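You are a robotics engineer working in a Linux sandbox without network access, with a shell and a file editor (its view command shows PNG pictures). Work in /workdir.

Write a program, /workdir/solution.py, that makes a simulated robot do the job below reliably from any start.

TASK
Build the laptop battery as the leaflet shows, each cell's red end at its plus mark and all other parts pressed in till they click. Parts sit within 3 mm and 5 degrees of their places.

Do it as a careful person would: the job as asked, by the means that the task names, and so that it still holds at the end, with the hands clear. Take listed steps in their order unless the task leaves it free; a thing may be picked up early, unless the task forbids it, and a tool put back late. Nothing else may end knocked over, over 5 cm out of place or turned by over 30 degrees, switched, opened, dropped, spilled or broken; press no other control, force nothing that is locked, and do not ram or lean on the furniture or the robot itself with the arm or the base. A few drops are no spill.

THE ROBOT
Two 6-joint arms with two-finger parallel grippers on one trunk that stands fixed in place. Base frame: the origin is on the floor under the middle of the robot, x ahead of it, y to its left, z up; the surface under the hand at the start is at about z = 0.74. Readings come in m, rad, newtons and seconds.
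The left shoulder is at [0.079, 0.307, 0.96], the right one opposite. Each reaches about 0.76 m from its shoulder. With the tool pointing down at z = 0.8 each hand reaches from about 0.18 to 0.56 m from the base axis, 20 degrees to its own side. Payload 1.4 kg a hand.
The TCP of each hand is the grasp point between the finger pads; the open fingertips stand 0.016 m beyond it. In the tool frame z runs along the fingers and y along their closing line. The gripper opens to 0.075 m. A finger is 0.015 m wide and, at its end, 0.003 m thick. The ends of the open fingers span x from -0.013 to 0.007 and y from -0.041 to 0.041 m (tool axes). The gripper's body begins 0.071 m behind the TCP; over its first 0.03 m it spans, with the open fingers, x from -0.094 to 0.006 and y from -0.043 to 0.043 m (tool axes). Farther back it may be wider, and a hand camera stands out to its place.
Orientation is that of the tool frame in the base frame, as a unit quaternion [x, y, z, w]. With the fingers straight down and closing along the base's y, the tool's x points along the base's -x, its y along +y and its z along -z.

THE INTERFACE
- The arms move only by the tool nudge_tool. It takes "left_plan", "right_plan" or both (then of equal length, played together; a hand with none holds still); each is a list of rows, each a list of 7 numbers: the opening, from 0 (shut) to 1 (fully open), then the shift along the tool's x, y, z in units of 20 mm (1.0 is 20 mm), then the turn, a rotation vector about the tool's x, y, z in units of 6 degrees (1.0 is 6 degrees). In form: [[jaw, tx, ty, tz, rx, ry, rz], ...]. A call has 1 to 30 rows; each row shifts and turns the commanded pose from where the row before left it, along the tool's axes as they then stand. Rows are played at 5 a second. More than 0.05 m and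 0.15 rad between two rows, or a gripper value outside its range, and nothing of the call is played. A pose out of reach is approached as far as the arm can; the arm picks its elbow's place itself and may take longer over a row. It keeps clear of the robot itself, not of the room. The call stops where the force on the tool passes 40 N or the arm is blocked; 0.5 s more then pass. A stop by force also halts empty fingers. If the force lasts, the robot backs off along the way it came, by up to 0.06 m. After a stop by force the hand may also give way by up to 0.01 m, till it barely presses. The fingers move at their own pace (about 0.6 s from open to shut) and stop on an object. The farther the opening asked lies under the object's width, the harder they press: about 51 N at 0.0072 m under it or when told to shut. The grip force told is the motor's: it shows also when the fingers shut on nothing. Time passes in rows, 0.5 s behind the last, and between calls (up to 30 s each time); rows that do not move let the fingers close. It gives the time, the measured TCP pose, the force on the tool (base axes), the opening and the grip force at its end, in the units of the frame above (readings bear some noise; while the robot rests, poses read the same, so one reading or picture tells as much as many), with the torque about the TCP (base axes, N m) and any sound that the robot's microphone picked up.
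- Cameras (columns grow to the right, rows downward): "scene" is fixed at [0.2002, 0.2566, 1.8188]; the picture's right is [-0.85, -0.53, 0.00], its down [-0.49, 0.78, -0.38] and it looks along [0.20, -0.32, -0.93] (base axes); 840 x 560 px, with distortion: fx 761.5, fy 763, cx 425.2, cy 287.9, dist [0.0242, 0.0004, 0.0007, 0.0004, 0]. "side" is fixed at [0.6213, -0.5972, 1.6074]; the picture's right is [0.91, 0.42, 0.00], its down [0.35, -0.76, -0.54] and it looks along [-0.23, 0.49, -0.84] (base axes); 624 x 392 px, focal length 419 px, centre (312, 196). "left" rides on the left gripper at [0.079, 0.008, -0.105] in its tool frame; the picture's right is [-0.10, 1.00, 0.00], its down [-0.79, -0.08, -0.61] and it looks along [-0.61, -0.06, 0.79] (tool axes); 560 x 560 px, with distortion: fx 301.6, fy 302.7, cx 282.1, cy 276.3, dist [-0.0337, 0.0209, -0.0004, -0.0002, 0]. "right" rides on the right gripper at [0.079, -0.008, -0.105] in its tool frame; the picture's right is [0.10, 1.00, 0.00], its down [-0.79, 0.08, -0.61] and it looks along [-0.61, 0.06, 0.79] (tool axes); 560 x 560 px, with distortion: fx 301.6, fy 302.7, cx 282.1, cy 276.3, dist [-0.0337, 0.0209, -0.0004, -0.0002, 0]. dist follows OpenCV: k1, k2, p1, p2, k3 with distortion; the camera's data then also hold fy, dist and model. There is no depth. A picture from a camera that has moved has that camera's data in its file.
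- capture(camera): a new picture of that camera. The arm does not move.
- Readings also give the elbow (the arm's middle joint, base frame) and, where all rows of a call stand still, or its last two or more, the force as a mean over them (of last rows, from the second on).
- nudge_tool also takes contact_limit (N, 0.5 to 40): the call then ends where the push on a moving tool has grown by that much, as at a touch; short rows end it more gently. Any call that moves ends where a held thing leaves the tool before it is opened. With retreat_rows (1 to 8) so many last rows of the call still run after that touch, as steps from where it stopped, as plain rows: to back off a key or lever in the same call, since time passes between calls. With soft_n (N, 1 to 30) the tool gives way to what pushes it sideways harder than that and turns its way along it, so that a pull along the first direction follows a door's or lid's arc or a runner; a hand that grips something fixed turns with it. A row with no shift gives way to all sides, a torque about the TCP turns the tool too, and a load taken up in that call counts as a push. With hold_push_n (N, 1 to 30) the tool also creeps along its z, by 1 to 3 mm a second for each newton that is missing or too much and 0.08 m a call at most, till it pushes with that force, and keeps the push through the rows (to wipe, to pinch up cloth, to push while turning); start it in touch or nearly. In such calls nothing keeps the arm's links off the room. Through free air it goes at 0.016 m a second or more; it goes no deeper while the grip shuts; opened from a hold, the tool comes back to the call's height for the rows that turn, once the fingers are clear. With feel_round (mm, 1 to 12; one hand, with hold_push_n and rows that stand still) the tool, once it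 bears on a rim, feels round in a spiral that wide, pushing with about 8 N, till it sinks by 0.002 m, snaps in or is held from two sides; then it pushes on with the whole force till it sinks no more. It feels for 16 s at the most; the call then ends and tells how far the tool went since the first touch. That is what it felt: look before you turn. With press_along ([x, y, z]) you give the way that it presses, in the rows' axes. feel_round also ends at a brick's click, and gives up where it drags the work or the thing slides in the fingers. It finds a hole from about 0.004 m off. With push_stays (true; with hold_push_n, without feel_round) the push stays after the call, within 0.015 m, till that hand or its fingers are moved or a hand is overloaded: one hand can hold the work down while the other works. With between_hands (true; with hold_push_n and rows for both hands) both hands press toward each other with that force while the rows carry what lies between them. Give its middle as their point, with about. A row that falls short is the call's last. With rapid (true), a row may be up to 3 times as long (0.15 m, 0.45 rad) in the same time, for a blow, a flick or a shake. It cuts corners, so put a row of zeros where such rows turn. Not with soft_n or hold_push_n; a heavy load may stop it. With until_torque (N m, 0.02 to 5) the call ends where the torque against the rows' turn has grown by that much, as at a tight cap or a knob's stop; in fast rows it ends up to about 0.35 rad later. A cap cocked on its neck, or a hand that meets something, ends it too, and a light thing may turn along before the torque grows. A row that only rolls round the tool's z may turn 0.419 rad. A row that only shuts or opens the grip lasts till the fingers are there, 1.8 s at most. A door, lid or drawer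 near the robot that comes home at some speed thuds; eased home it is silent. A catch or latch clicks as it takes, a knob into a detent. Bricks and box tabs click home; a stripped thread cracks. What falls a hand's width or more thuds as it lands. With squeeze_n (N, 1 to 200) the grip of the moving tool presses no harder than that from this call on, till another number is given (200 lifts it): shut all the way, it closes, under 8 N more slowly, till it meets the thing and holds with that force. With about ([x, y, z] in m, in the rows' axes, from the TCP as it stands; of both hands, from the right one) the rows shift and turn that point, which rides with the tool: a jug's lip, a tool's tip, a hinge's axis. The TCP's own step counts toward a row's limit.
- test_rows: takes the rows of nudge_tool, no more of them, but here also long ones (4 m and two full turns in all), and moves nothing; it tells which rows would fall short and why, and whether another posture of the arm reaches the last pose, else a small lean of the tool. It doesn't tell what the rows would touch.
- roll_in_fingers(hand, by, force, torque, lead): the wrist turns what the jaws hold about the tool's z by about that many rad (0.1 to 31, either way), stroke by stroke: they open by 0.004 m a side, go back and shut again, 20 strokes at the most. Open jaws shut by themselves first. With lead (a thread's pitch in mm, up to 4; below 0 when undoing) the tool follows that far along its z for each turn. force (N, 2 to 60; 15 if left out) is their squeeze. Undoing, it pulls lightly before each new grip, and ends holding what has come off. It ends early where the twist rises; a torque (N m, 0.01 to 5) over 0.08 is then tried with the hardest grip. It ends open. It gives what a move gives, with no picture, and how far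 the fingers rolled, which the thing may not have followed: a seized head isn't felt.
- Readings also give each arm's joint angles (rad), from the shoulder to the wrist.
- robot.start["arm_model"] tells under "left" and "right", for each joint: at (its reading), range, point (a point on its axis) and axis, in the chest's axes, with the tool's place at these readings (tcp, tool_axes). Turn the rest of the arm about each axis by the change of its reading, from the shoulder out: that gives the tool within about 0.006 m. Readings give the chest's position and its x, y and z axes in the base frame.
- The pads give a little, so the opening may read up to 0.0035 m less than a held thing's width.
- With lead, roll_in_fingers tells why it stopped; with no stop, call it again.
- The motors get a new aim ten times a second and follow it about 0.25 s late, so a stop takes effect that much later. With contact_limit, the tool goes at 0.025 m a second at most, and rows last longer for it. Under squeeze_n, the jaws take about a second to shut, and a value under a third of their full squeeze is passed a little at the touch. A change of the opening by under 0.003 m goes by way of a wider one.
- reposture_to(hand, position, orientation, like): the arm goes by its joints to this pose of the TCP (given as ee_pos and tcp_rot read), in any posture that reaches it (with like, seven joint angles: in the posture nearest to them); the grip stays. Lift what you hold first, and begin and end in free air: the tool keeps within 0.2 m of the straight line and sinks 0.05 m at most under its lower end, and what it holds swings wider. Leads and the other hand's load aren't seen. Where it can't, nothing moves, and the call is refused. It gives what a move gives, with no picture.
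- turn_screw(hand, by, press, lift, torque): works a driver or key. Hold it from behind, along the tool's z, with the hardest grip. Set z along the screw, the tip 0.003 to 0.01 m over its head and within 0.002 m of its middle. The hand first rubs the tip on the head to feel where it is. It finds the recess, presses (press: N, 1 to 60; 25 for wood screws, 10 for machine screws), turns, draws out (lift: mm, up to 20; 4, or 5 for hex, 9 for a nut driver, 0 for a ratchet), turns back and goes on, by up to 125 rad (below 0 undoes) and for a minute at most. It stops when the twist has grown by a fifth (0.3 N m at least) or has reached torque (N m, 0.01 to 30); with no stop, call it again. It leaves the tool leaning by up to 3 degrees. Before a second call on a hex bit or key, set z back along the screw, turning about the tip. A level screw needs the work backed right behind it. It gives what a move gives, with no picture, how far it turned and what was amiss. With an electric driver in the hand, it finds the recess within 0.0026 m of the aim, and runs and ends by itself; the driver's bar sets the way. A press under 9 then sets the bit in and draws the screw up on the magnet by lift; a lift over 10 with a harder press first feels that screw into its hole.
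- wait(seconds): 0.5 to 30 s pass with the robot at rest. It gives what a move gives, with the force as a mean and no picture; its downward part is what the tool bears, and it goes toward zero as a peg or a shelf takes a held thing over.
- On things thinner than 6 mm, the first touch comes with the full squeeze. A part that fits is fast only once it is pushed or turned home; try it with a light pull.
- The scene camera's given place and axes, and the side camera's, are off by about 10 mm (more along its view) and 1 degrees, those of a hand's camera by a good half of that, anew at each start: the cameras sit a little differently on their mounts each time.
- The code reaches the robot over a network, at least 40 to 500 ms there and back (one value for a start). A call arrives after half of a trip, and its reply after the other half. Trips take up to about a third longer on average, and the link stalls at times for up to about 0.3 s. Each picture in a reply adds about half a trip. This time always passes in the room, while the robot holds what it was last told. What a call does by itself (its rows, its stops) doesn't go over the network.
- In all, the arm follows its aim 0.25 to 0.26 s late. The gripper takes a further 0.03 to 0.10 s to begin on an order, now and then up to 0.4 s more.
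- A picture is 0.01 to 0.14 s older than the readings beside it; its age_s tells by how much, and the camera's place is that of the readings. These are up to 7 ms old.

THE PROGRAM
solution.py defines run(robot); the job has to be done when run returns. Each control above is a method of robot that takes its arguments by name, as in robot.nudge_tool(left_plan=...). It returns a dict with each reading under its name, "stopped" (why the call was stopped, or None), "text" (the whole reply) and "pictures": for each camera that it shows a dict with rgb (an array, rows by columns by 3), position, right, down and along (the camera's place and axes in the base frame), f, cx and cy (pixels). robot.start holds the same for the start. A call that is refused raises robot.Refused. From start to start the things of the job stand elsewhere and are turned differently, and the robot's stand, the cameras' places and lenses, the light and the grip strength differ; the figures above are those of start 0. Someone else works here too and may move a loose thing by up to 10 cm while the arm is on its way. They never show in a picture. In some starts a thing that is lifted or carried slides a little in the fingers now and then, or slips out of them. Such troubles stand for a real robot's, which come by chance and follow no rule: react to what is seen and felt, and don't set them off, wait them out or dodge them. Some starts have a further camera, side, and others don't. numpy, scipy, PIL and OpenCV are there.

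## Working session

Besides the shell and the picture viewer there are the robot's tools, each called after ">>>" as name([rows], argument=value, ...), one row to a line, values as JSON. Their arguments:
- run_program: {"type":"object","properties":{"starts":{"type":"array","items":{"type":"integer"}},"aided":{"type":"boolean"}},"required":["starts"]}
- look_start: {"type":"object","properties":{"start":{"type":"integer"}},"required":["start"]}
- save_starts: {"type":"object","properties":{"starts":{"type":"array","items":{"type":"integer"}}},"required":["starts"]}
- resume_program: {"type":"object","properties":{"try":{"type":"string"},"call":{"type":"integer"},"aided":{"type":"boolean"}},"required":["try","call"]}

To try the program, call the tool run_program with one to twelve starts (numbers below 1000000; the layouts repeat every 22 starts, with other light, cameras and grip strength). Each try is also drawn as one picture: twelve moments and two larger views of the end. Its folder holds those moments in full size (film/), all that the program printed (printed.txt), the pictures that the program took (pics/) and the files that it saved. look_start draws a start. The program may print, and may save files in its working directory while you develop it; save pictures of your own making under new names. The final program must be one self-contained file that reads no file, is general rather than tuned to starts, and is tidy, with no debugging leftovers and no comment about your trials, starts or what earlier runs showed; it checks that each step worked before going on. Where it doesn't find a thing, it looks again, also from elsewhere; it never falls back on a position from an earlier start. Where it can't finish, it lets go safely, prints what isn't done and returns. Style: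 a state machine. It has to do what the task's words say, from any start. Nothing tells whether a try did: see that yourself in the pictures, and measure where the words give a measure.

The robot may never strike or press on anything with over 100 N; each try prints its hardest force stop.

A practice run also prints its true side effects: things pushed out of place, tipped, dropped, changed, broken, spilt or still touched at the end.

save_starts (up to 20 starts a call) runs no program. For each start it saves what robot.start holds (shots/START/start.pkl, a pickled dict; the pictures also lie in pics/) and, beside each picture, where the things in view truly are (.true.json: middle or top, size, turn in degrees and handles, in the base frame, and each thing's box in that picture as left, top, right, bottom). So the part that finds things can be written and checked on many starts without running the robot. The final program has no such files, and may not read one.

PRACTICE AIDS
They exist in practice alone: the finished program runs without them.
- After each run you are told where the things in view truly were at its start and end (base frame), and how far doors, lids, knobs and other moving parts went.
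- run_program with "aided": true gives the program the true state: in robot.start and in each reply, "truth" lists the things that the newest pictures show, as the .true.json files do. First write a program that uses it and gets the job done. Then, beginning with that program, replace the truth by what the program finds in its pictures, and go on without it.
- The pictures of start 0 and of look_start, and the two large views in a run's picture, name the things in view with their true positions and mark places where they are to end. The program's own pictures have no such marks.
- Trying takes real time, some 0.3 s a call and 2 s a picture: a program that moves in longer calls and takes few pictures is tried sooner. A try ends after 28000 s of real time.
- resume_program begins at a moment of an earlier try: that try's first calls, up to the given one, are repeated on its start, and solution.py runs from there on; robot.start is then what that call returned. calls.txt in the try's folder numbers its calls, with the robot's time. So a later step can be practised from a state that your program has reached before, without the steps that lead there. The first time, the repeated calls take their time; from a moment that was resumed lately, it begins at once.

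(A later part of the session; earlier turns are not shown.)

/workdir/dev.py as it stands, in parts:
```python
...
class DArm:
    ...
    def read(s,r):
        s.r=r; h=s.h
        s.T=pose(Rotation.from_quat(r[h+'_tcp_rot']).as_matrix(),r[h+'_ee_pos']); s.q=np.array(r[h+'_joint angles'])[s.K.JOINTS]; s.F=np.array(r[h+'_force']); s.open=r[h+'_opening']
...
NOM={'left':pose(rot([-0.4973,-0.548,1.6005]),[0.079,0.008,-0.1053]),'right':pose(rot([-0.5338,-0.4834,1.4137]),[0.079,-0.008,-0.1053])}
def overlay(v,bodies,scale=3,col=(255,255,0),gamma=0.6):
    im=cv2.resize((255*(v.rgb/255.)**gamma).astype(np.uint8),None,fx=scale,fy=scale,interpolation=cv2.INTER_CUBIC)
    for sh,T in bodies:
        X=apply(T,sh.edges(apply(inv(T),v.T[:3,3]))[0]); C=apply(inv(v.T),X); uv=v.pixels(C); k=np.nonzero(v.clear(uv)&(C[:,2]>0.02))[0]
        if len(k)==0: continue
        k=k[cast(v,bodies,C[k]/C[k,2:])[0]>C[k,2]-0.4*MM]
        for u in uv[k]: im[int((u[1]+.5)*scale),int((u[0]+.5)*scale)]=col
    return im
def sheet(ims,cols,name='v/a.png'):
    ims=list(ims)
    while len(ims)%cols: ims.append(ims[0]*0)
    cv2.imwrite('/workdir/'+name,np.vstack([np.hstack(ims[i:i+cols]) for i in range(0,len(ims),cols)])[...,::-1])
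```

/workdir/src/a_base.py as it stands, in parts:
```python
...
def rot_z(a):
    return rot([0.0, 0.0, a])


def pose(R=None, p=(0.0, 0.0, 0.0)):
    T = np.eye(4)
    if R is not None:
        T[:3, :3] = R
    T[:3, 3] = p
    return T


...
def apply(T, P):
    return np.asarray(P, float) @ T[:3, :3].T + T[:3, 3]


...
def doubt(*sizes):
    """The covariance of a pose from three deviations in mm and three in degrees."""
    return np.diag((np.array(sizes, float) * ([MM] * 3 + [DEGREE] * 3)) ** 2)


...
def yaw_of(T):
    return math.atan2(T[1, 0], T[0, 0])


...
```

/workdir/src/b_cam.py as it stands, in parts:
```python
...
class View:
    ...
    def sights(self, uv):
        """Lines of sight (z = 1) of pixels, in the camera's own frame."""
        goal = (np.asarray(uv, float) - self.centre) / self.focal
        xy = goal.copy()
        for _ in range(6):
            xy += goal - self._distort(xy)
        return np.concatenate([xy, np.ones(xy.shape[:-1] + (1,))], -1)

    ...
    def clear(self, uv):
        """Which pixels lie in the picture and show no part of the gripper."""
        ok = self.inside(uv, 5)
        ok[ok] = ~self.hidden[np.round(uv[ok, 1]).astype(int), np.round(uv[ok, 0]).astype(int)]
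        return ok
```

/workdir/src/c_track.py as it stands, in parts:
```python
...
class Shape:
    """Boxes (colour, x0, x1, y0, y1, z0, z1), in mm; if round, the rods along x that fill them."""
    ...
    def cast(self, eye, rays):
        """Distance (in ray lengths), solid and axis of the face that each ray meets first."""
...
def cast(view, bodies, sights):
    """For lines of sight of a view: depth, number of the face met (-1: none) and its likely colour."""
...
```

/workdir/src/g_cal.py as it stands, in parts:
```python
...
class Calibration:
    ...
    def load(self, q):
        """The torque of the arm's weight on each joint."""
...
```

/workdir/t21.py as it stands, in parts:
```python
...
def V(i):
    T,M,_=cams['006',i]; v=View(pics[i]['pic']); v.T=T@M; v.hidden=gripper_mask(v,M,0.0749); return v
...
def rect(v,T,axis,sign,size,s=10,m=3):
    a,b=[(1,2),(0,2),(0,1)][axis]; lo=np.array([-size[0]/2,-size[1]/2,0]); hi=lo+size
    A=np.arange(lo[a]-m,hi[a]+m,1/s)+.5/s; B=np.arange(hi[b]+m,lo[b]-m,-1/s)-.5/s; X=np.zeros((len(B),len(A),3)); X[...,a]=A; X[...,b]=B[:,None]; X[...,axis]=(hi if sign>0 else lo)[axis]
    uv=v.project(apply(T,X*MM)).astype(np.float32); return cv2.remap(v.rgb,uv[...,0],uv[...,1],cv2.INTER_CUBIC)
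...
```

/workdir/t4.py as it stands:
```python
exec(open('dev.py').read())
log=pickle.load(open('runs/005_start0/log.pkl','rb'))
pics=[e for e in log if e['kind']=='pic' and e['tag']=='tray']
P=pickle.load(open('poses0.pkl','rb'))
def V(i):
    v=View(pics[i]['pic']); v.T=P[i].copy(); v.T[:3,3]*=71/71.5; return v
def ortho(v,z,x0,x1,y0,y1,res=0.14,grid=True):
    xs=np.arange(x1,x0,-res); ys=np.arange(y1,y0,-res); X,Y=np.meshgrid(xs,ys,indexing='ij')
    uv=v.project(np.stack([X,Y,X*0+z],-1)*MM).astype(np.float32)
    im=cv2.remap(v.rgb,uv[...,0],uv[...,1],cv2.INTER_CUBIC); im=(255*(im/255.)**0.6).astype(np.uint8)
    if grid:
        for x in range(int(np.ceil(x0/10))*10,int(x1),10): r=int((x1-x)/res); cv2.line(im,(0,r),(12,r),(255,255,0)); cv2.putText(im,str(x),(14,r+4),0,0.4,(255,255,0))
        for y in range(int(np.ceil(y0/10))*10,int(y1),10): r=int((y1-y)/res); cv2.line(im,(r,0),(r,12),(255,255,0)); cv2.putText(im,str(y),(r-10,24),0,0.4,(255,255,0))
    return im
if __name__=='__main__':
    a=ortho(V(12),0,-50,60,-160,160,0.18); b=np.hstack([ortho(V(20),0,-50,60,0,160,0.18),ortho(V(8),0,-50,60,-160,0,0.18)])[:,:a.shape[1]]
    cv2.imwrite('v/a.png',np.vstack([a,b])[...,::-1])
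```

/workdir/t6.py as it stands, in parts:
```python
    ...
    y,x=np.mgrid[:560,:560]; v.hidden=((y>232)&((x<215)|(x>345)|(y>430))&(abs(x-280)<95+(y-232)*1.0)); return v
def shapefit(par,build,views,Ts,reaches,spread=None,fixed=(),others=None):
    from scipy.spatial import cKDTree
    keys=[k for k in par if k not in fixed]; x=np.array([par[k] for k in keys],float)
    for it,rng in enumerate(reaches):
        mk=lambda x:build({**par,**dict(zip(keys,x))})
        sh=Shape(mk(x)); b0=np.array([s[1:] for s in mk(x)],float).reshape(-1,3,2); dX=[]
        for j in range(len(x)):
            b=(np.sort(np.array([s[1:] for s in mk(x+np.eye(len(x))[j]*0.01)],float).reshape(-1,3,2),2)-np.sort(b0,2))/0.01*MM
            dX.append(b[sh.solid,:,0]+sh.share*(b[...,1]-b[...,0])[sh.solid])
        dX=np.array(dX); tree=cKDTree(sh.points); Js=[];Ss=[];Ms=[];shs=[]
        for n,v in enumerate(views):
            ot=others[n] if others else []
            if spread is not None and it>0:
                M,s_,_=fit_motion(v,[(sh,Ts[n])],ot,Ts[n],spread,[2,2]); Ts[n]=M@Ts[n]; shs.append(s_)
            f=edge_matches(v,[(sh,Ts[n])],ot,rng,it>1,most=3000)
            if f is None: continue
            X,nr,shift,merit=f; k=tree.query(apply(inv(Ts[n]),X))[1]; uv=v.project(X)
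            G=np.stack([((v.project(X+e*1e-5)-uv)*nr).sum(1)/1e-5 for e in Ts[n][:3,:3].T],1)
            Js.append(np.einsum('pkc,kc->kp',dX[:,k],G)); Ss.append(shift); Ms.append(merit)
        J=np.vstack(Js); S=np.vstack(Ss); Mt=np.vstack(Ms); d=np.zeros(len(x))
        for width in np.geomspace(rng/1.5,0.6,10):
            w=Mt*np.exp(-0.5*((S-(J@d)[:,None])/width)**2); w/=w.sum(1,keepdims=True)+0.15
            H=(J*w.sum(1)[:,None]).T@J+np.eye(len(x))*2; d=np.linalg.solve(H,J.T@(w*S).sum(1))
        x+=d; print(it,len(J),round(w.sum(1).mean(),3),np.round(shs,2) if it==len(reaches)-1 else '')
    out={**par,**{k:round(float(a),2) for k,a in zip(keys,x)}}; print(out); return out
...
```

View /workdir/v/a.png

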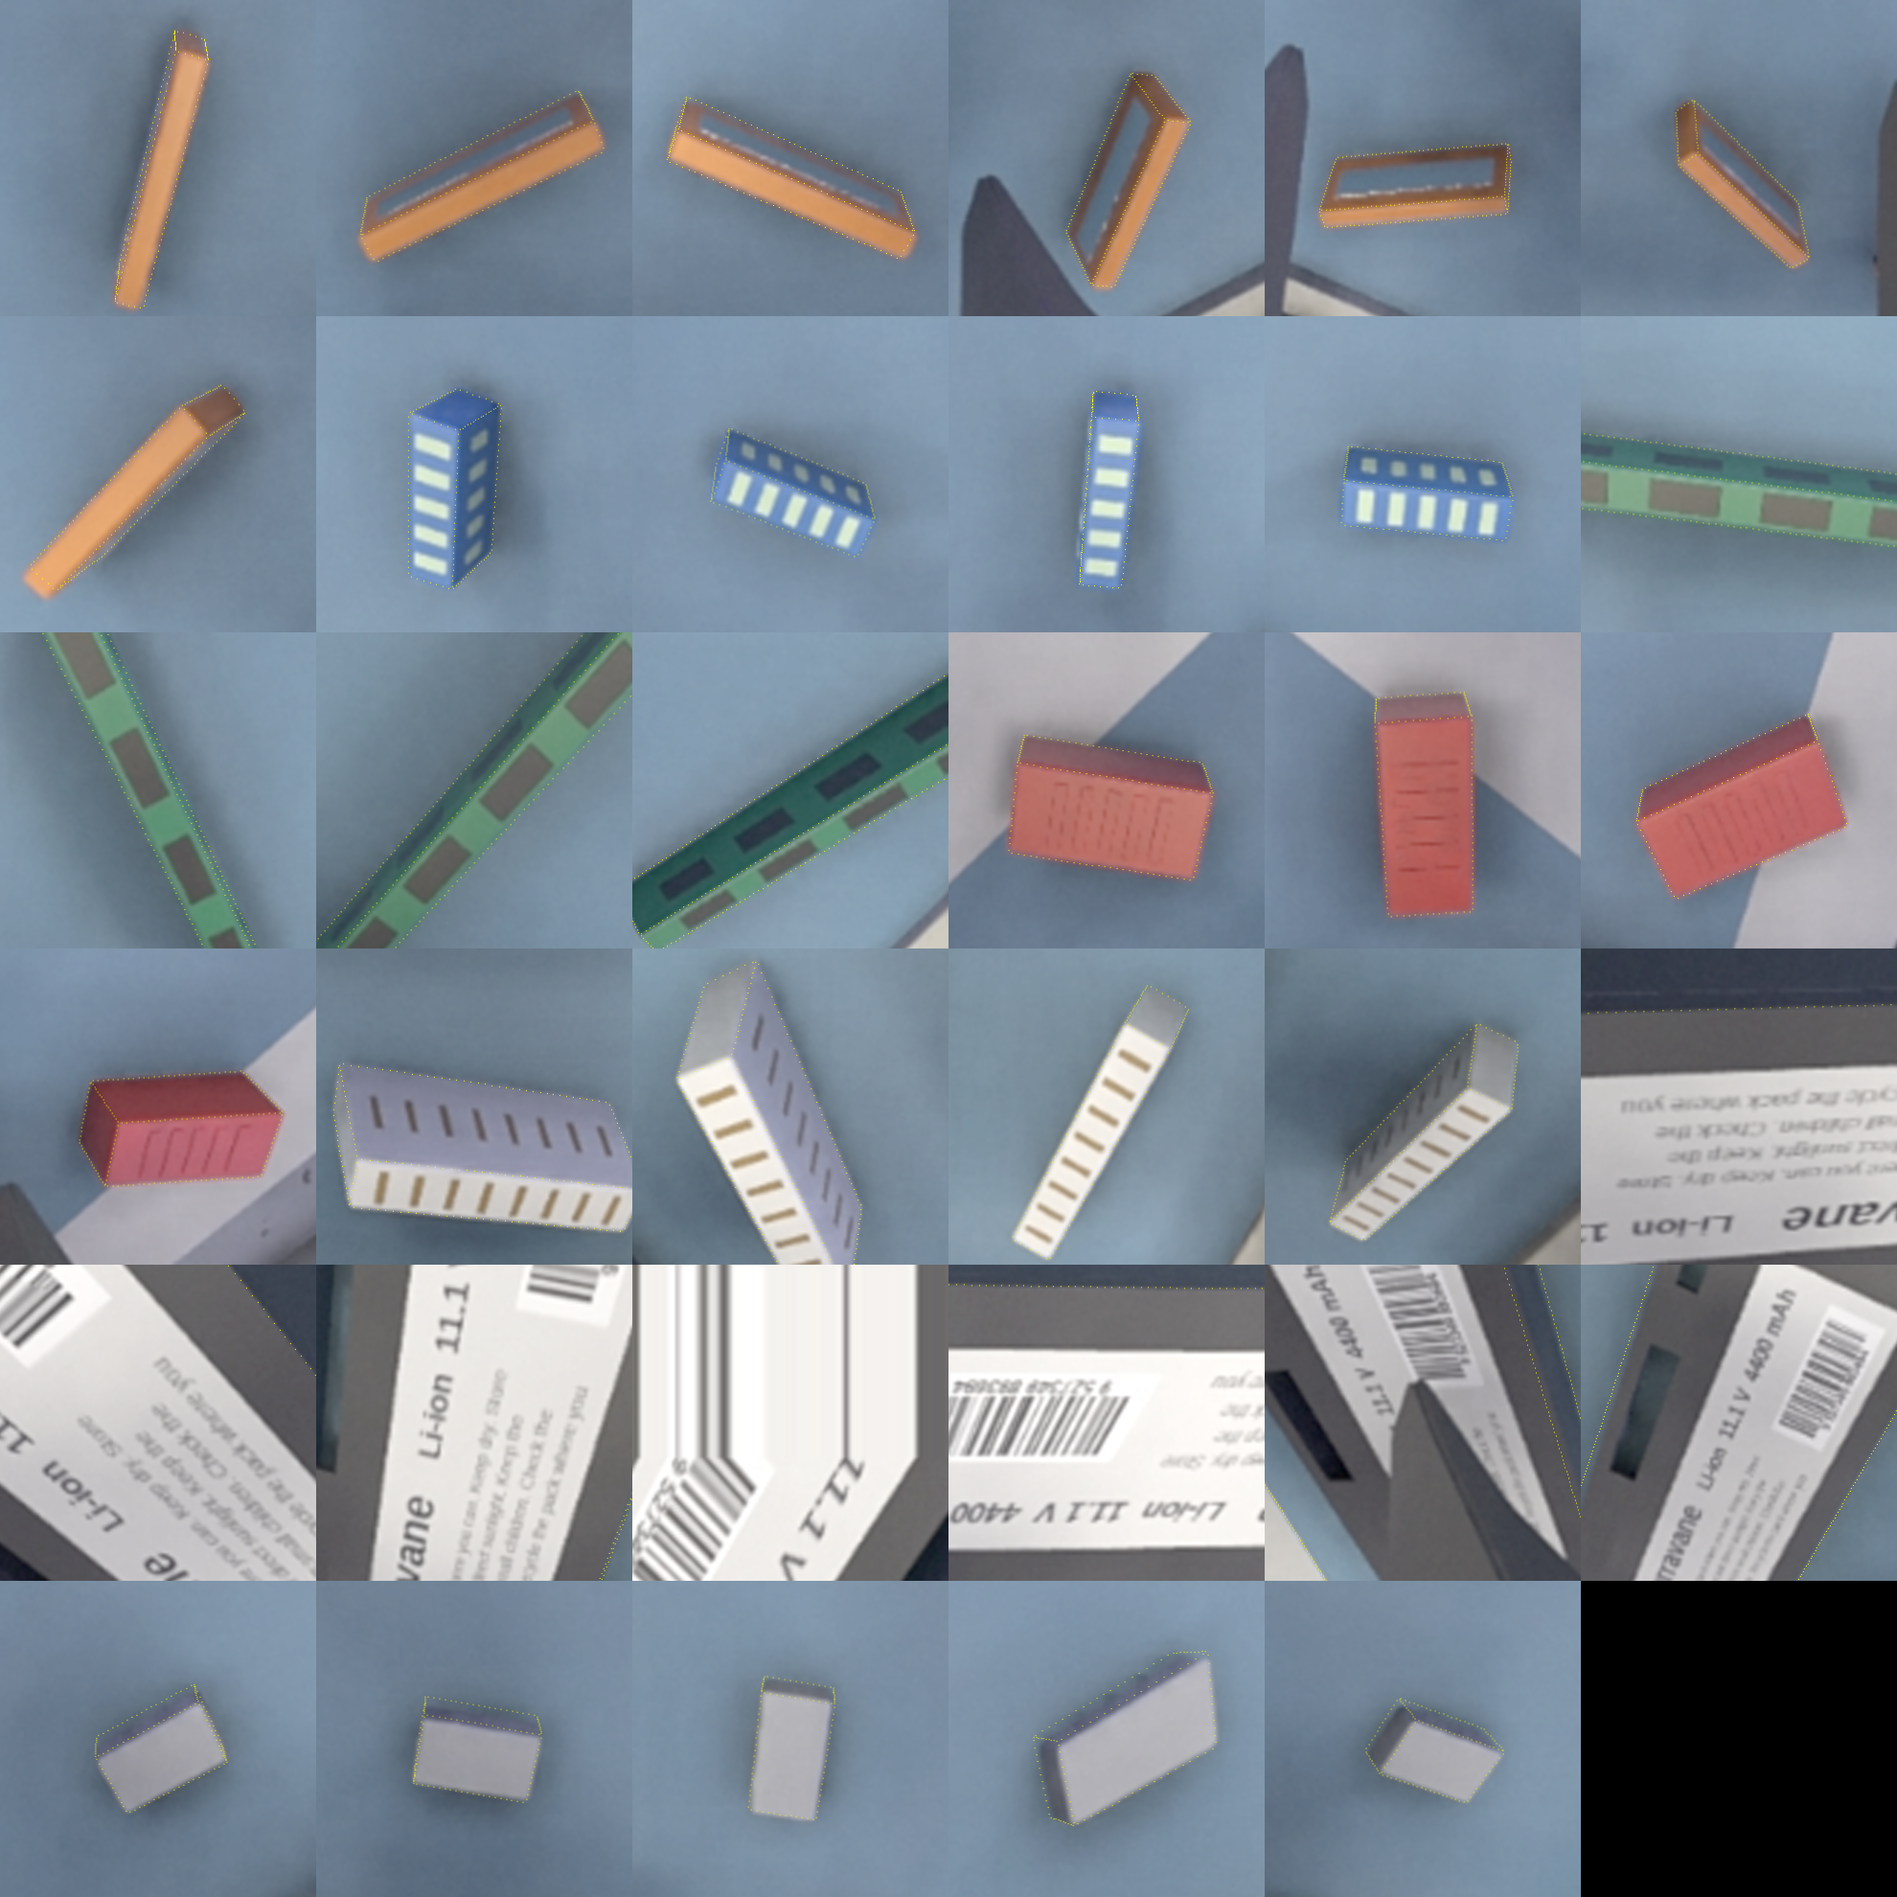

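```bash
cd /workdir; python3 - <<'E'
s=open('t6.py').read()
a=s.index('def shapefit'); b=s.index('def overlay')
open('dev.py','a').write(s[a:b].replace("print(it,len(J),round(w.sum(1).mean(),3),np.round(shs,2) if it==len(reaches)-1 else '')","it==len(reaches)-1 and print(len(J),round(w.sum(1).mean(),3),np.round(shs,2))"))
E
cat > t22.py <<'E'
from t21 import *
res=pickle.load(open('parts0.pkl','rb')); out={}; ims=[]
dims={'plate':('orange',40,5,18),'gauge':('blue',26,7,17),'board':('board',80,7,16),'tab':('red',30,14,16),'conn':('white',38,7,18),'lid':('lid',226,56,18),'pad':('grey',19,11,7)}
for n,(c,l,w,hh) in dims.items():
    ids=[i for i,T in res[n]]; T0=pose(rot_z(np.median([yaw_of(T) for i,T in res[n]])),np.r_[np.median([T[:2,3] for i,T in res[n]],0),0.7365])
    if n=='pad': T0[:2,3]=0.3772,-0.1195
    if n=='lid': T0[:2,3]=0.592,-0.047
    views=[V(i) for i in ids]; Ts=[T0.copy() for v in views]
    b=lambda p:[(c,p['x']-p['l']/2,p['x']+p['l']/2,p['y']-p['w']/2,p['y']+p['w']/2,p['z0'],p['z1'])]
    print(n); p=shapefit(dict(x=0,y=0,l=l,w=w,z0=0,z1=hh),b,views,Ts,[14,10,6,4,3,2,2])
    T0=T0@pose(None,[p['x']*MM,p['y']*MM,0]); p['x']=p['y']=0; Ts=[T0.copy() for v in views]
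    p=shapefit(p,b,views,Ts,[3,3,2,2,2,2],spread=doubt(.15,.15,.15,.03,.03,.1))
    sh=Shape(b({**p,'x':0,'y':0,'z0':0,'z1':p['z1']-p['z0']})); size=sh.size/MM
    Ts=[T@pose(None,[p['x']*MM,p['y']*MM,p['z0']*MM]) for T in Ts]; out[n]=(ids,Ts,size)
pickle.dump(out,open('parts1.pkl','wb'))
E
OMP_NUM_THREADS=1 python3 t22.py
```

```text
('green cell', (0.304, 0.064, 0.749)) 171.0 [0.065, 0.018, 0.018]
('green cell', (0.314, -0.044, 0.749)) -85.0 [0.065, 0.018, 0.018]
('green cell', (0.434, 0.125, 0.753)) -90.0 [0.065, 0.018, 0.018]
('green cell', (0.476, 0.125, 0.753)) -90.0 [0.065, 0.018, 0.018]
('green cell', (0.518, 0.125, 0.753)) -90.0 [0.065, 0.018, 0.018]
('green cell', (0.683, 0.191, 0.749)) 89.0 [0.065, 0.018, 0.018]
('orange contact plate', (0.373, -0.202, 0.749)) 42.0 [0.005, 0.04, 0.018]
('orange contact plate', (0.392, -0.037, 0.749)) 162.0 [0.005, 0.04, 0.018]
('orange contact plate', (0.542, -0.192, 0.749)) 68.0 [0.005, 0.04, 0.018]
('orange contact plate', (0.317, -0.175, 0.749)) 106.0 [0.005, 0.04, 0.018]
('green protection board', (0.506, -0.289, 0.748)) 63.0 [0.08, 0.007, 0.016]
('white connector block', (0.528, -0.008, 0.749)) -97.0 [0.038, 0.007, 0.018]
('blue charge gauge', (0.392, -0.277, 0.748)) -4.0 [0.026, 0.007, 0.017]
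('yellow heat sensor', (0.507, 0.188, 0.748)) -55.0 [0.016, 0.007, 0.017]
('black battery lid', (0.594, -0.05, 0.749)) -87.0 [0.23, 0.06, 0.018]
('red locking tab', (0.287, -0.219, 0.748)) 129.0 [0.014, 0.03, 0.016]
plate
836 0.724 []
{'x': 0.55, 'y': 1.65, 'l': 39.12, 'w': 4.31, 'z0': 1.76, 'z1': 19.32}
846 0.747 [0.75 0.94 0.89 0.93 0.98 0.9  0.78]
{'x': 0.03, 'y': 0.02, 'l': 38.95, 'w': 4.33, 'z0': 1.91, 'z1': 19.51}
gauge
380 0.729 []
{'x': -0.96, 'y': 0.42, 'l': 25.37, 'w': 6.11, 'z0': 0.94, 'z1': 18.4}
380 0.75 [0.89 0.95 0.86 0.88]
{'x': -0.06, 'y': -0.03, 'l': 25.35, 'w': 6.09, 'z0': 1.41, 'z1': 18.81}
board
758 0.738 []
{'x': -0.28, 'y': 0.82, 'l': 79.11, 'w': 6.71, 'z0': 2.43, 'z1': 17.43}
766 0.753 [0.98 0.88 0.75 1.  ]
{'x': 0.07, 'y': -0.01, 'l': 78.89, 'w': 6.8, 'z0': 2.48, 'z1': 17.44}
tab
389 0.801 []
{'x': 0.47, 'y': 0.24, 'l': 29.21, 'w': 13.68, 'z0': 1.97, 'z1': 17.4}
400 0.846 [0.99 1.   1.   0.97]
{'x': -0.09, 'y': -0.01, 'l': 29.34, 'w': 13.61, 'z0': 2.03, 'z1': 17.44}
conn
456 0.745 []
{'x': 1.93, 'y': -0.7, 'l': 37.25, 'w': 6.95, 'z0': 2.52, 'z1': 19.27}
456 0.79 [0.94 0.93 0.95 0.87]
{'x': 0.01, 'y': 0.03, 'l': 37.36, 'w': 6.91, 'z0': 2.44, 'z1': 19.23}
lid
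2353 0.668 []
{'x': 1.98, 'y': -2.1, 'l': 224.34, 'w': 55.62, 'z0': 1.47, 'z1': 16.05}
2352 0.741 [0.93 0.87 0.79 0.88 0.89 0.76 0.84]
{'x': 0.04, 'y': -0.01, 'l': 224.15, 'w': 55.59, 'z0': 1.39, 'z1': 16.08}
pad
343 0.728 []
{'x': -1.95, 'y': -0.63, 'l': 19.4, 'w': 10.58, 'z0': 1.59, 'z1': 9.3}
343 0.728 [0.8  0.91 0.96 0.75 0.81]
{'x': -0.02, 'y': -0.0, 'l': 19.41, 'w': 10.57, 'z0': 1.69, 'z1': 9.38}
```

```bash
cd /workdir; cat > t23.py <<'E'
from t21 import *
out=pickle.load(open('parts1.pkl','rb'))
canvas=np.zeros((1900,1950,3),np.uint8); y=0
def put(im,x,y): canvas[y:y+im.shape[0],x:x+im.shape[1]]=im[:1900-y,:1950-x]
def grid(im,size2,s,m):
    im=(255*(im/255.)**0.7).astype(np.uint8); H,W=im.shape[:2]
    for k in range(-int(size2[0]/2)//5*5,int(size2[0]/2)+1,5 if s>6 else 10):
        u=int(W/2+k*s); im[:8 if k else 16,max(u,0)]=(255,255,0)
    for k in range(0,int(size2[1])+1,5): im[min(int(H-(m+k)*s),H-1),:8]=(255,255,0)
    return im
for n in ('plate','gauge','board','conn','pad'):
    ids,Ts,size=out[n]; x=0; hmax=0
    for axis,sign in ((2,1),(1,1),(1,-1)):
        sc=[]
        for i,T in zip(ids,Ts):
            e=apply(inv(T),V(i).T[:3,3]); sc.append(sign*e[axis]/np.linalg.norm(e)**2)
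        k=int(np.argmax(sc))
        if sc[k]<0.5: continue
        s=12 if n!='board' else 7
        im=grid(rect(V(ids[k]),Ts[k],axis,sign,size,s),size[[0,1 if axis==2 else 2]],s,3); put(im,x,y); x+=im.shape[1]+5; hmax=max(hmax,im.shape[0])
    y+=hmax+5
cv2.imwrite('v/a.png',canvas[:y,:,::-1])
ids,Ts,size=out['lid']; ims=[]
for k in (0,2,4,5,6): ims.append(grid(rect(V(ids[k]),Ts[k],2,1,size,7,6),size[:2],7,6)[40:-40])
cv2.imwrite('v/b.png',np.vstack(ims)[...,::-1])
E
OMP_NUM_THREADS=1 python3 t23.py >/dev/null
```

```text
(no output)
```

View /workdir/v/a.png

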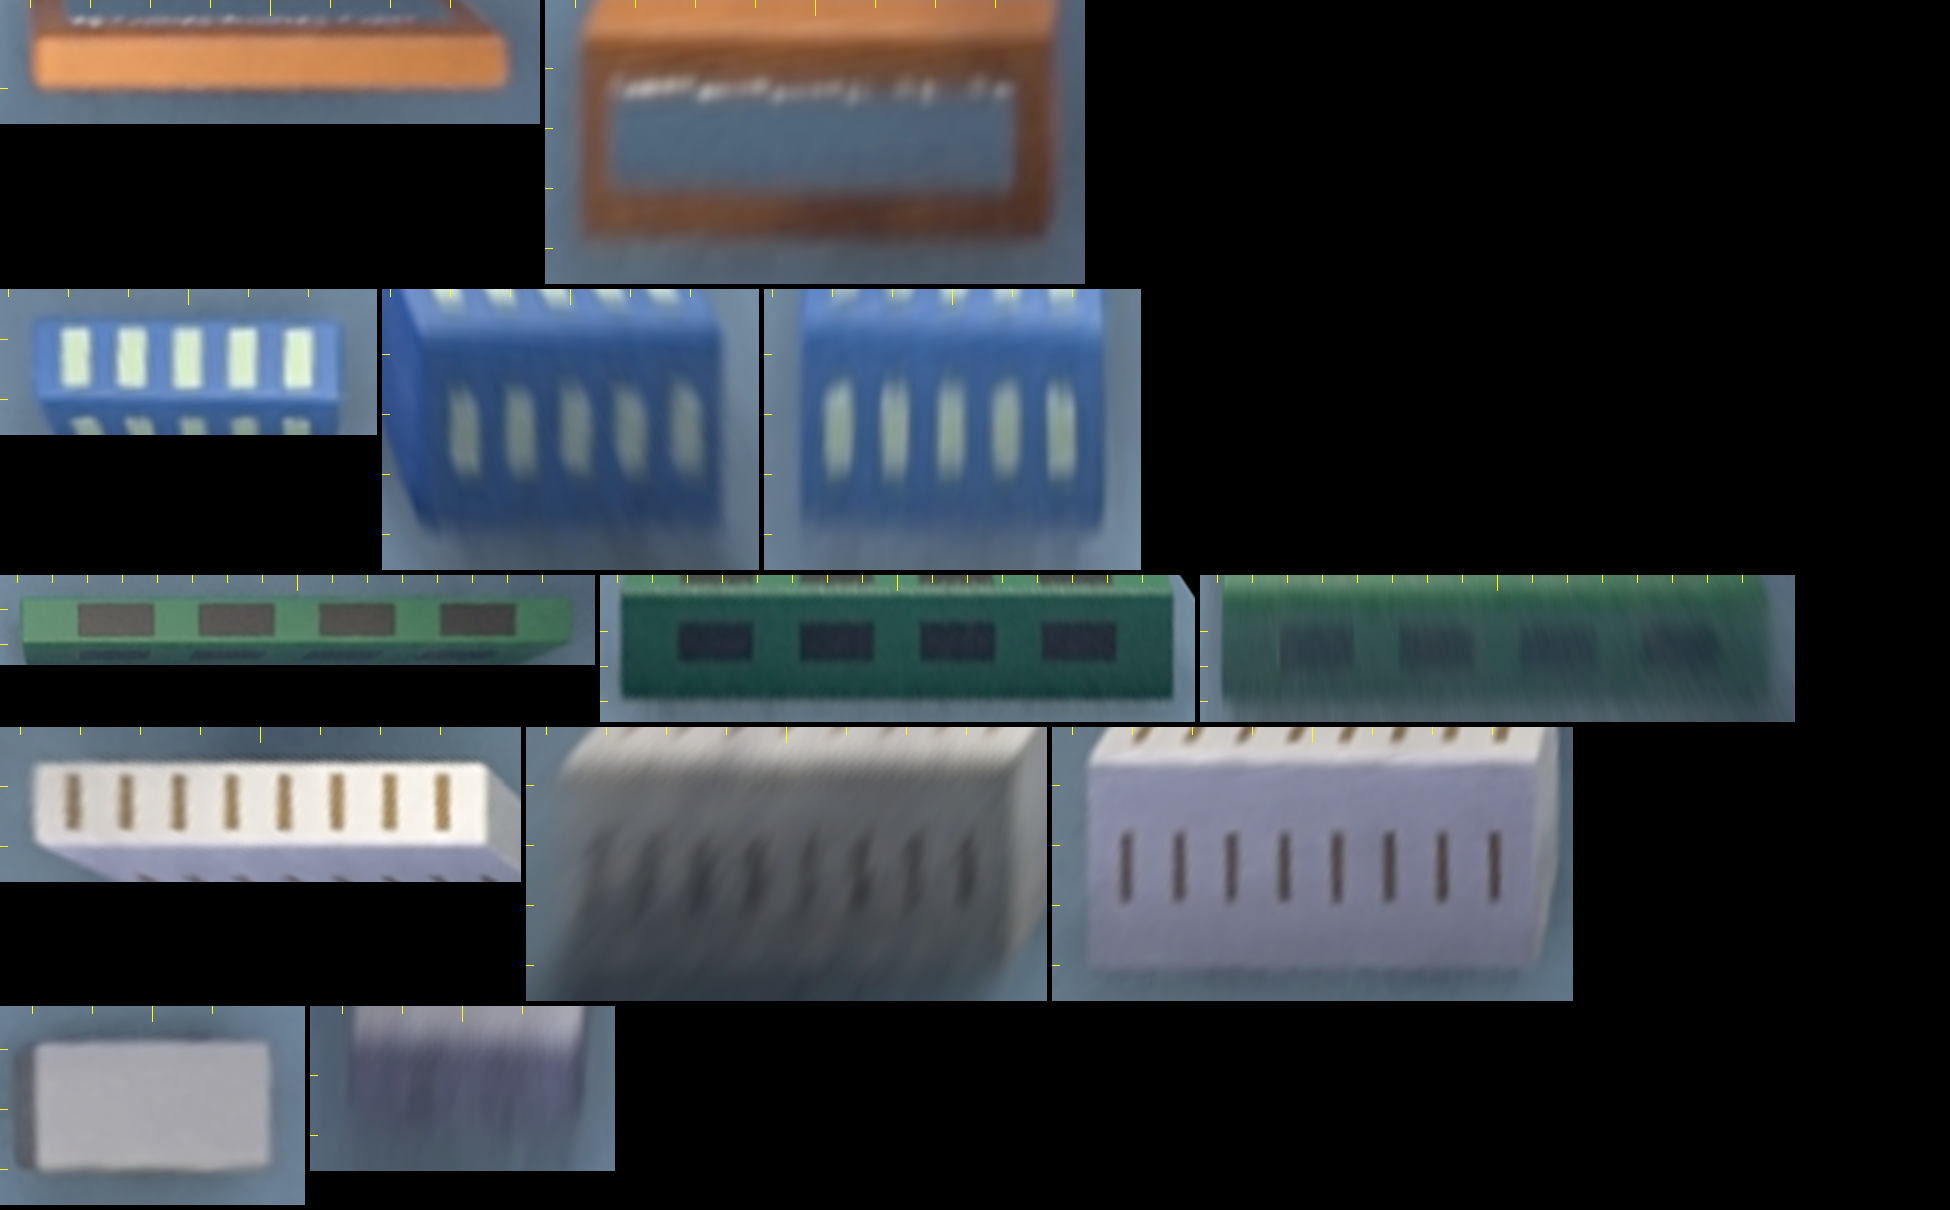

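View /workdir/v/b.png

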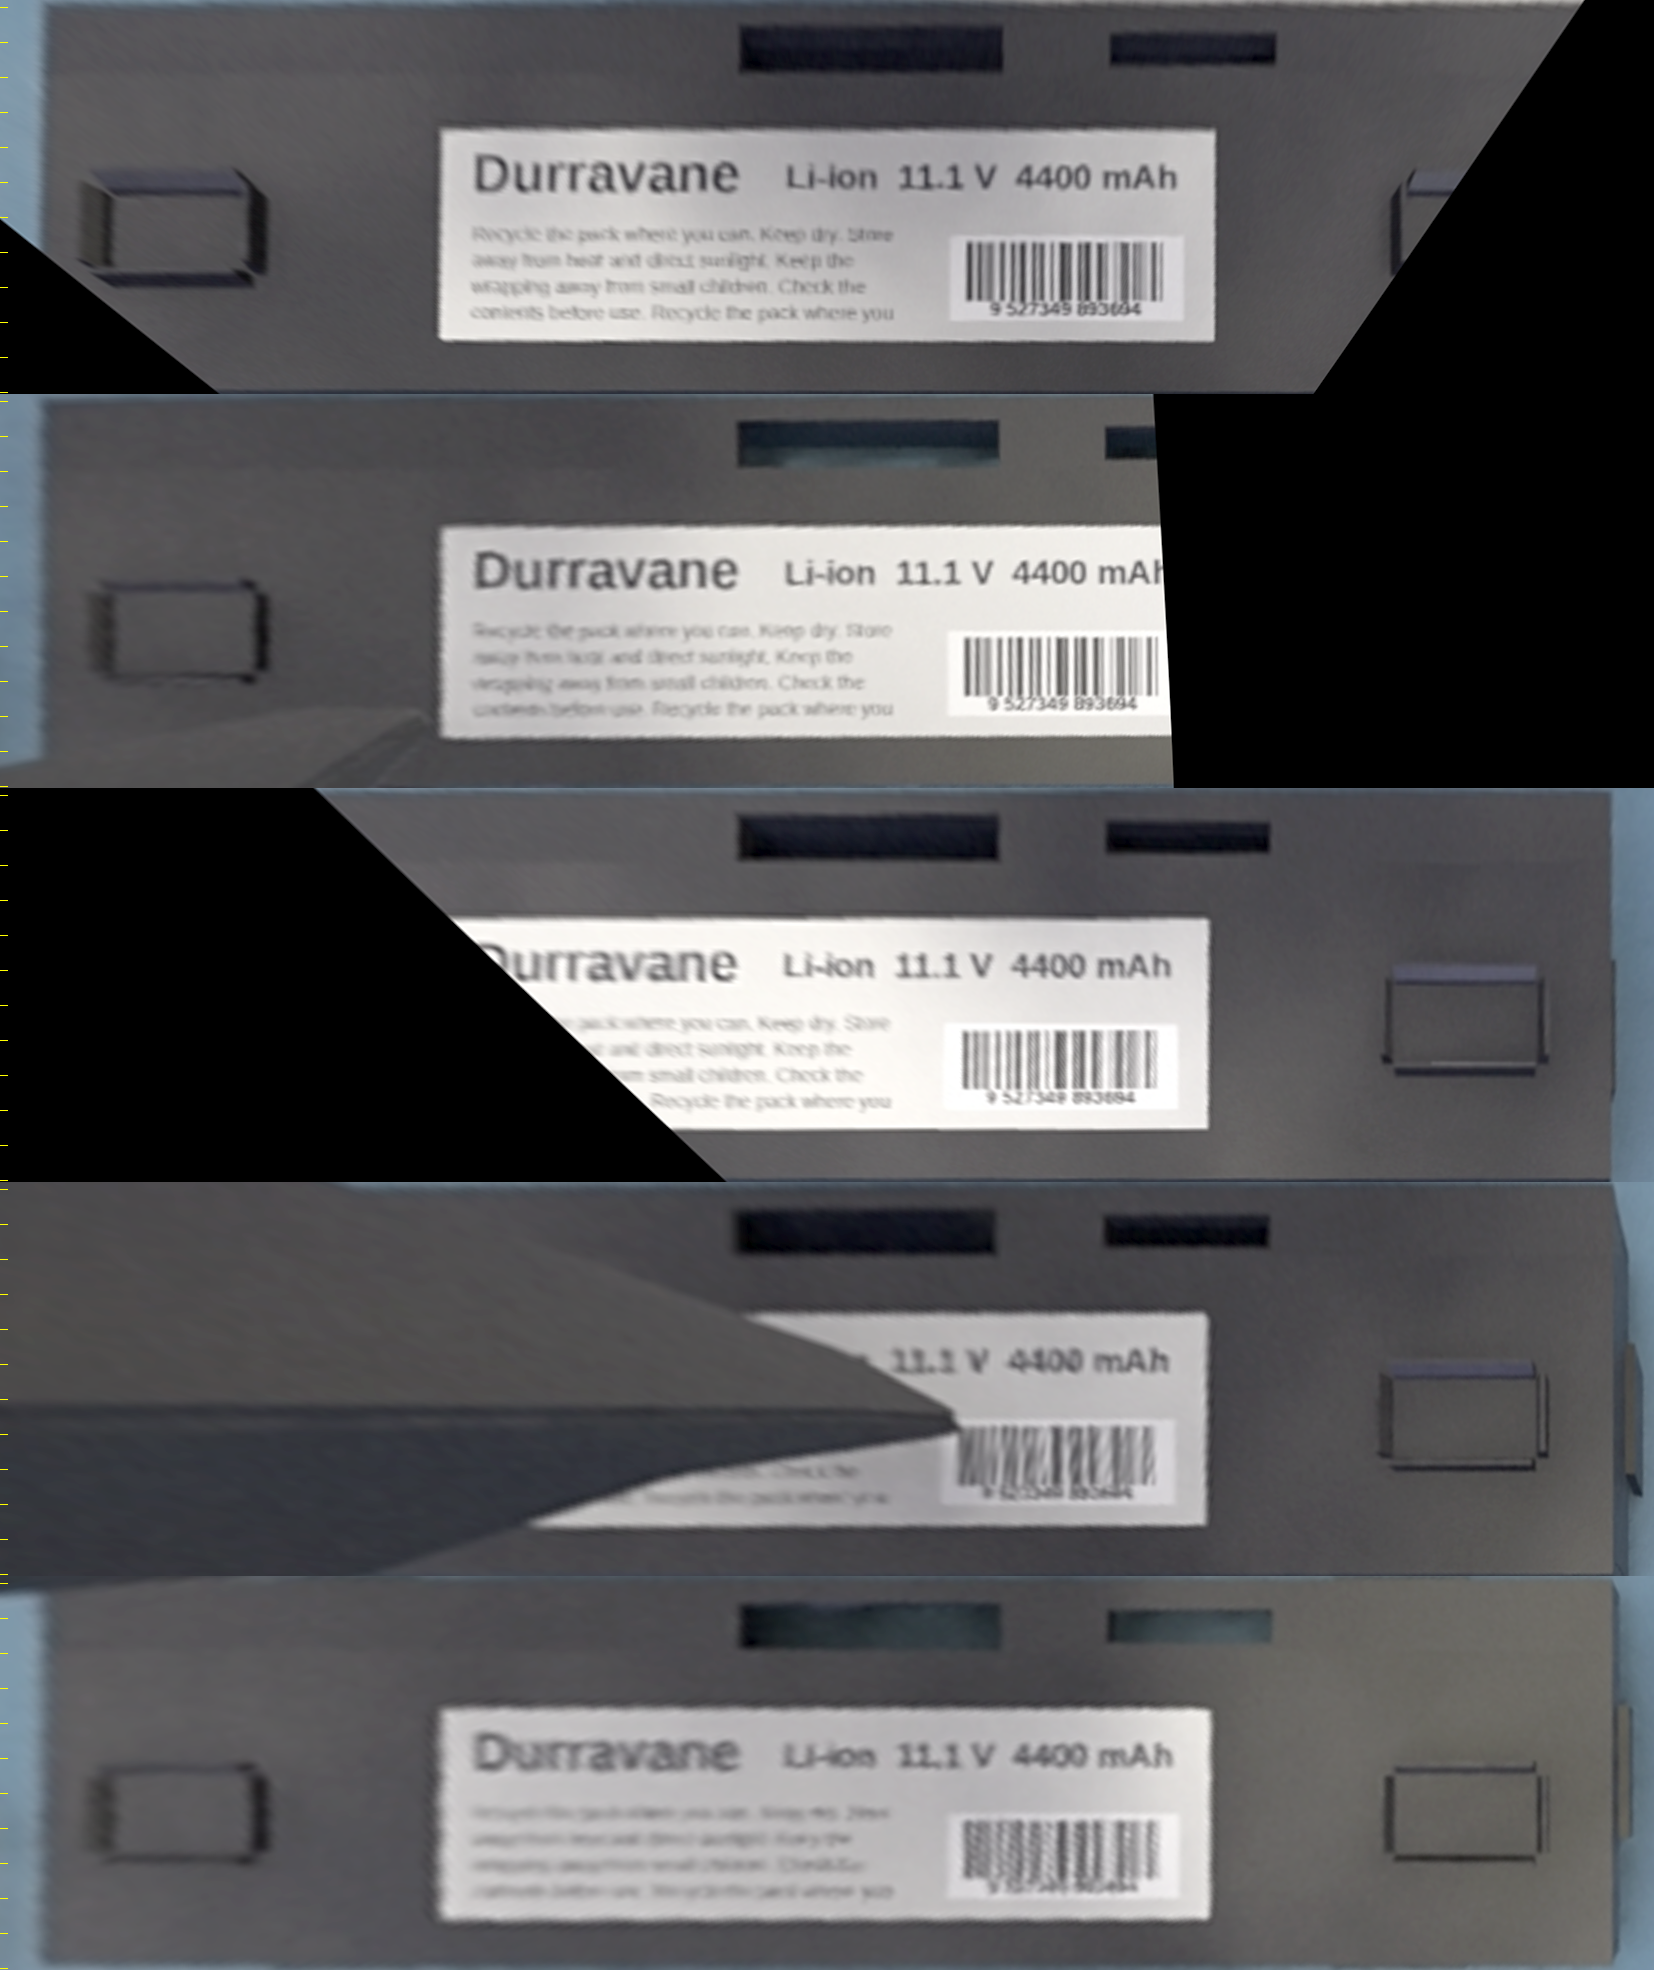

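```bash
cd /workdir; cat > t24.py <<'E'
from t21 import *
out=pickle.load(open('parts1.pkl','rb'))
COLOURS['hole']=(35,40,48)
def block(c,p): return [(c,-p['l']/2,p['l']/2,-p['w']/2,p['w']/2,-p['h']/2,p['h']/2)]
def marked(c,mc,n):
    def b(p):
        B=block(c,p)
        for k in range(n):
            x=(k-(n-1)/2)*p['pitch']
            if 'tw' in p: B+=[(mc,x-p['ml']/2,x+p['ml']/2,-p['tw']/2,p['tw']/2,p['top']-0.25,p['top'])]
            B+=[(mc,x-p['ml']/2,x+p['ml']/2,-p['sw']/2,p['sw']/2,p['z0'],p['z1'])]
        return B
    return b
def lid(p):
    t=p['h']/2; B=block('lid',p)+[('label',-p['ll'],p['ll'],p['ly0'],p['ly1'],t,t+.05),('hole',p['a0'],p['a1'],p['ay0'],p['ay1'],t,t+.05),('hole',p['b0'],p['b1'],p['by0'],p['by1'],t,t+.05)]
    for s in (-1,1):
        x=s*p['px']; y=p['py']
        for u in (-1,1):
            B+=[('lid',x-p['pl'],x+p['pl'],y+u*p['pw'],y+u*(p['pw']+p['pt']),t,t+p['ph']),('lid',x+u*p['pl'],x+u*(p['pl']+p['pt']),y-p['pw'],y+p['pw'],t,t+p['ph'])]
        B+=[('lid',s*p['c0'],s*p['c1'],-p['w']/2-p['ct'],-p['w']/2,p['cz0'],p['cz1']),('lid',s*p['l']/2,s*(p['l']/2+p['ct']),p['e0'],p['e1'],p['cz0'],p['cz1'])]
    return B
F={'plate':(marked('orange','steel',1),dict(l=39.2,w=4.3,h=17.5,pitch=0,ml=34,sw=5,z0=-4.5,z1=4.5)),
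'gauge':(marked('blue','lamp',5),dict(l=25.4,w=6.4,h=16.5,pitch=4.6,ml=2.3,tw=4.8,top=8.5,sw=7,z0=-3.5,z1=3.5)),
'board':(marked('board','chip',4),dict(l=79,w=6.6,h=15.3,pitch=17.3,ml=10.7,tw=4.6,top=8,sw=7,z0=-2.7,z1=2.7)),
'conn':(marked('white','gold',8),dict(l=37.4,w=6.8,h=17.2,pitch=4.4,ml=1.1,tw=4.6,top=9,sw=7.1,z0=-3,z1=3)),
'lid':(lid,dict(l=224.2,w=55.6,h=14.6,ll=55,ly0=-20.3,ly1=9.8,a0=-12.6,a1=24.5,ay0=18.2,ay1=24.6,b0=40,b1=63.5,by0=19.2,by1=23.7,px=91.5,py=-5,pl=10.5,pw=6,pt=1.2,ph=2.5,c0=68,c1=88,ct=3,cz0=-7.3,cz1=1,e0=-10,e1=10))}
ims=[]
for n,(b,p) in F.items():
    ids,Ts,size=out[n]; views=[V(i) for i in ids]; H=dict(plate=18,gauge=17,board=16,conn=18,lid=14.6)[n]
    for T in Ts: T[2,3]=0.7381+H/2*MM
    print(n); p=shapefit(p,b,views,Ts,[4,3,3,3,2,2,2,2],spread=doubt(.15,.15,.05,.03,.03,.1) if n!='lid' else doubt(.5,.5,.2,.1,.1,.1),fixed=('sw','top'))
    sh=Shape(b(p),spacing=1)
    cols={}
    for v,T in zip(views,Ts):
        y,x=np.mgrid[:560:2,:560:2]; uv=np.c_[x.ravel(),y.ravel()]; uv=uv[v.clear(uv)]
        _,face,_=cast(v,[(sh,T)],v.sights(uv))
        for f in np.unique(face[face>=0]):
            cols.setdefault((b(p)[f//6][0],'top' if f%6==5 else 'side'),[]).append(v.rgb[uv[face==f,1],uv[face==f,0]])
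    print({k:np.median(np.vstack(c),0).astype(int).tolist() for k,c in cols.items()})
    if n=='lid': sheet([overlay(v,[(sh,T)],2,gamma=.5)[:640,80:1040] for v,T in zip(views,Ts)][:1]+[overlay(v,[(sh,T)],2,gamma=.5)[:640,80:1040] for v,T in zip(views,Ts)][2:],2)
E
OMP_NUM_THREADS=1 python3 t24.py | tail -20
```

```text
plate
1219 0.728 [0.75 0.92 0.9  0.93 0.99 0.88 0.8 ]
{'l': 38.97, 'w': 4.4, 'h': 17.37, 'pitch': 0.0, 'ml': 33.5, 'sw': 5, 'z0': -3.11, 'z1': 4.83}
{('orange', 'side'): [71, 50, 44], ('orange', 'top'): [175, 101, 60], ('steel', 'side'): [50, 63, 80], ('steel', 'top'): [89, 74, 76]}
gauge
572 0.726 [0.9  0.89 0.78 0.9 ]
{'l': 25.35, 'w': 5.98, 'h': 17.43, 'pitch': 4.59, 'ml': 2.09, 'tw': 5.23, 'top': 8.5, 'sw': 7, 'z0': -1.88, 'z1': 3.38}
{('blue', 'side'): [31, 56, 97], ('blue', 'top'): [91, 123, 175], ('lamp', 'side'): [72, 92, 104], ('lamp', 'top'): [65, 92, 119]}
board
1413 0.721 [0.83 0.76 0.78 0.93]
{'l': 79.18, 'w': 6.45, 'h': 15.33, 'pitch': 17.25, 'ml': 10.8, 'tw': 4.78, 'top': 8, 'sw': 7, 'z0': -1.67, 'z1': 4.15}
{('board', 'side'): [25, 49, 47], ('board', 'top'): [62, 105, 80], ('chip', 'side'): [21, 36, 41], ('chip', 'top'): [53, 62, 55]}
conn
918 0.734 [0.97 0.9  0.98 0.62]
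{'l': 37.48, 'w': 6.88, 'h': 16.85, 'pitch': 4.4, 'ml': 1.35, 'tw': 4.41, 'top': 9, 'sw': 7.1, 'z0': -3.16, 'z1': 2.88}
{('white', 'side'): [95, 99, 119], ('white', 'top'): [194, 189, 187], ('gold', 'top'): [138, 117, 93], ('gold', 'side'): [70, 69, 82]}
lid
5297 0.758 [0.94 0.89 0.87 0.88 0.92 0.76 0.87]
{'l': 224.49, 'w': 55.59, 'h': 14.49, 'll': 54.75, 'ly0': -20.81, 'ly1': 9.26, 'a0': -12.48, 'a1': 24.75, 'ay0': 17.69, 'ay1': 24.18, 'b0': 40.0, 'b1': 63.36, 'by0': 18.65, 'by1': 23.16, 'px': 90.98, 'py': -6.66, 'pl': 10.99, 'pw': 6.19, 'pt': 0.31, 'ph': 1.87, 'c0': 69.45, 'c1': 89.28, 'ct': 1.9, 'cz0': -7.62, 'cz1': -0.28, 'e0': -9.81, 'e1': 9.87}
{('lid', 'side'): [24, 29, 38], ('lid', 'top'): [52, 51, 53], ('label', 'side'): [96, 93, 94], ('label', 'top'): [189, 185, 184], ('hole', 'side'): [26, 25, 29], ('hole', 'top'): [10, 12, 18]}
```

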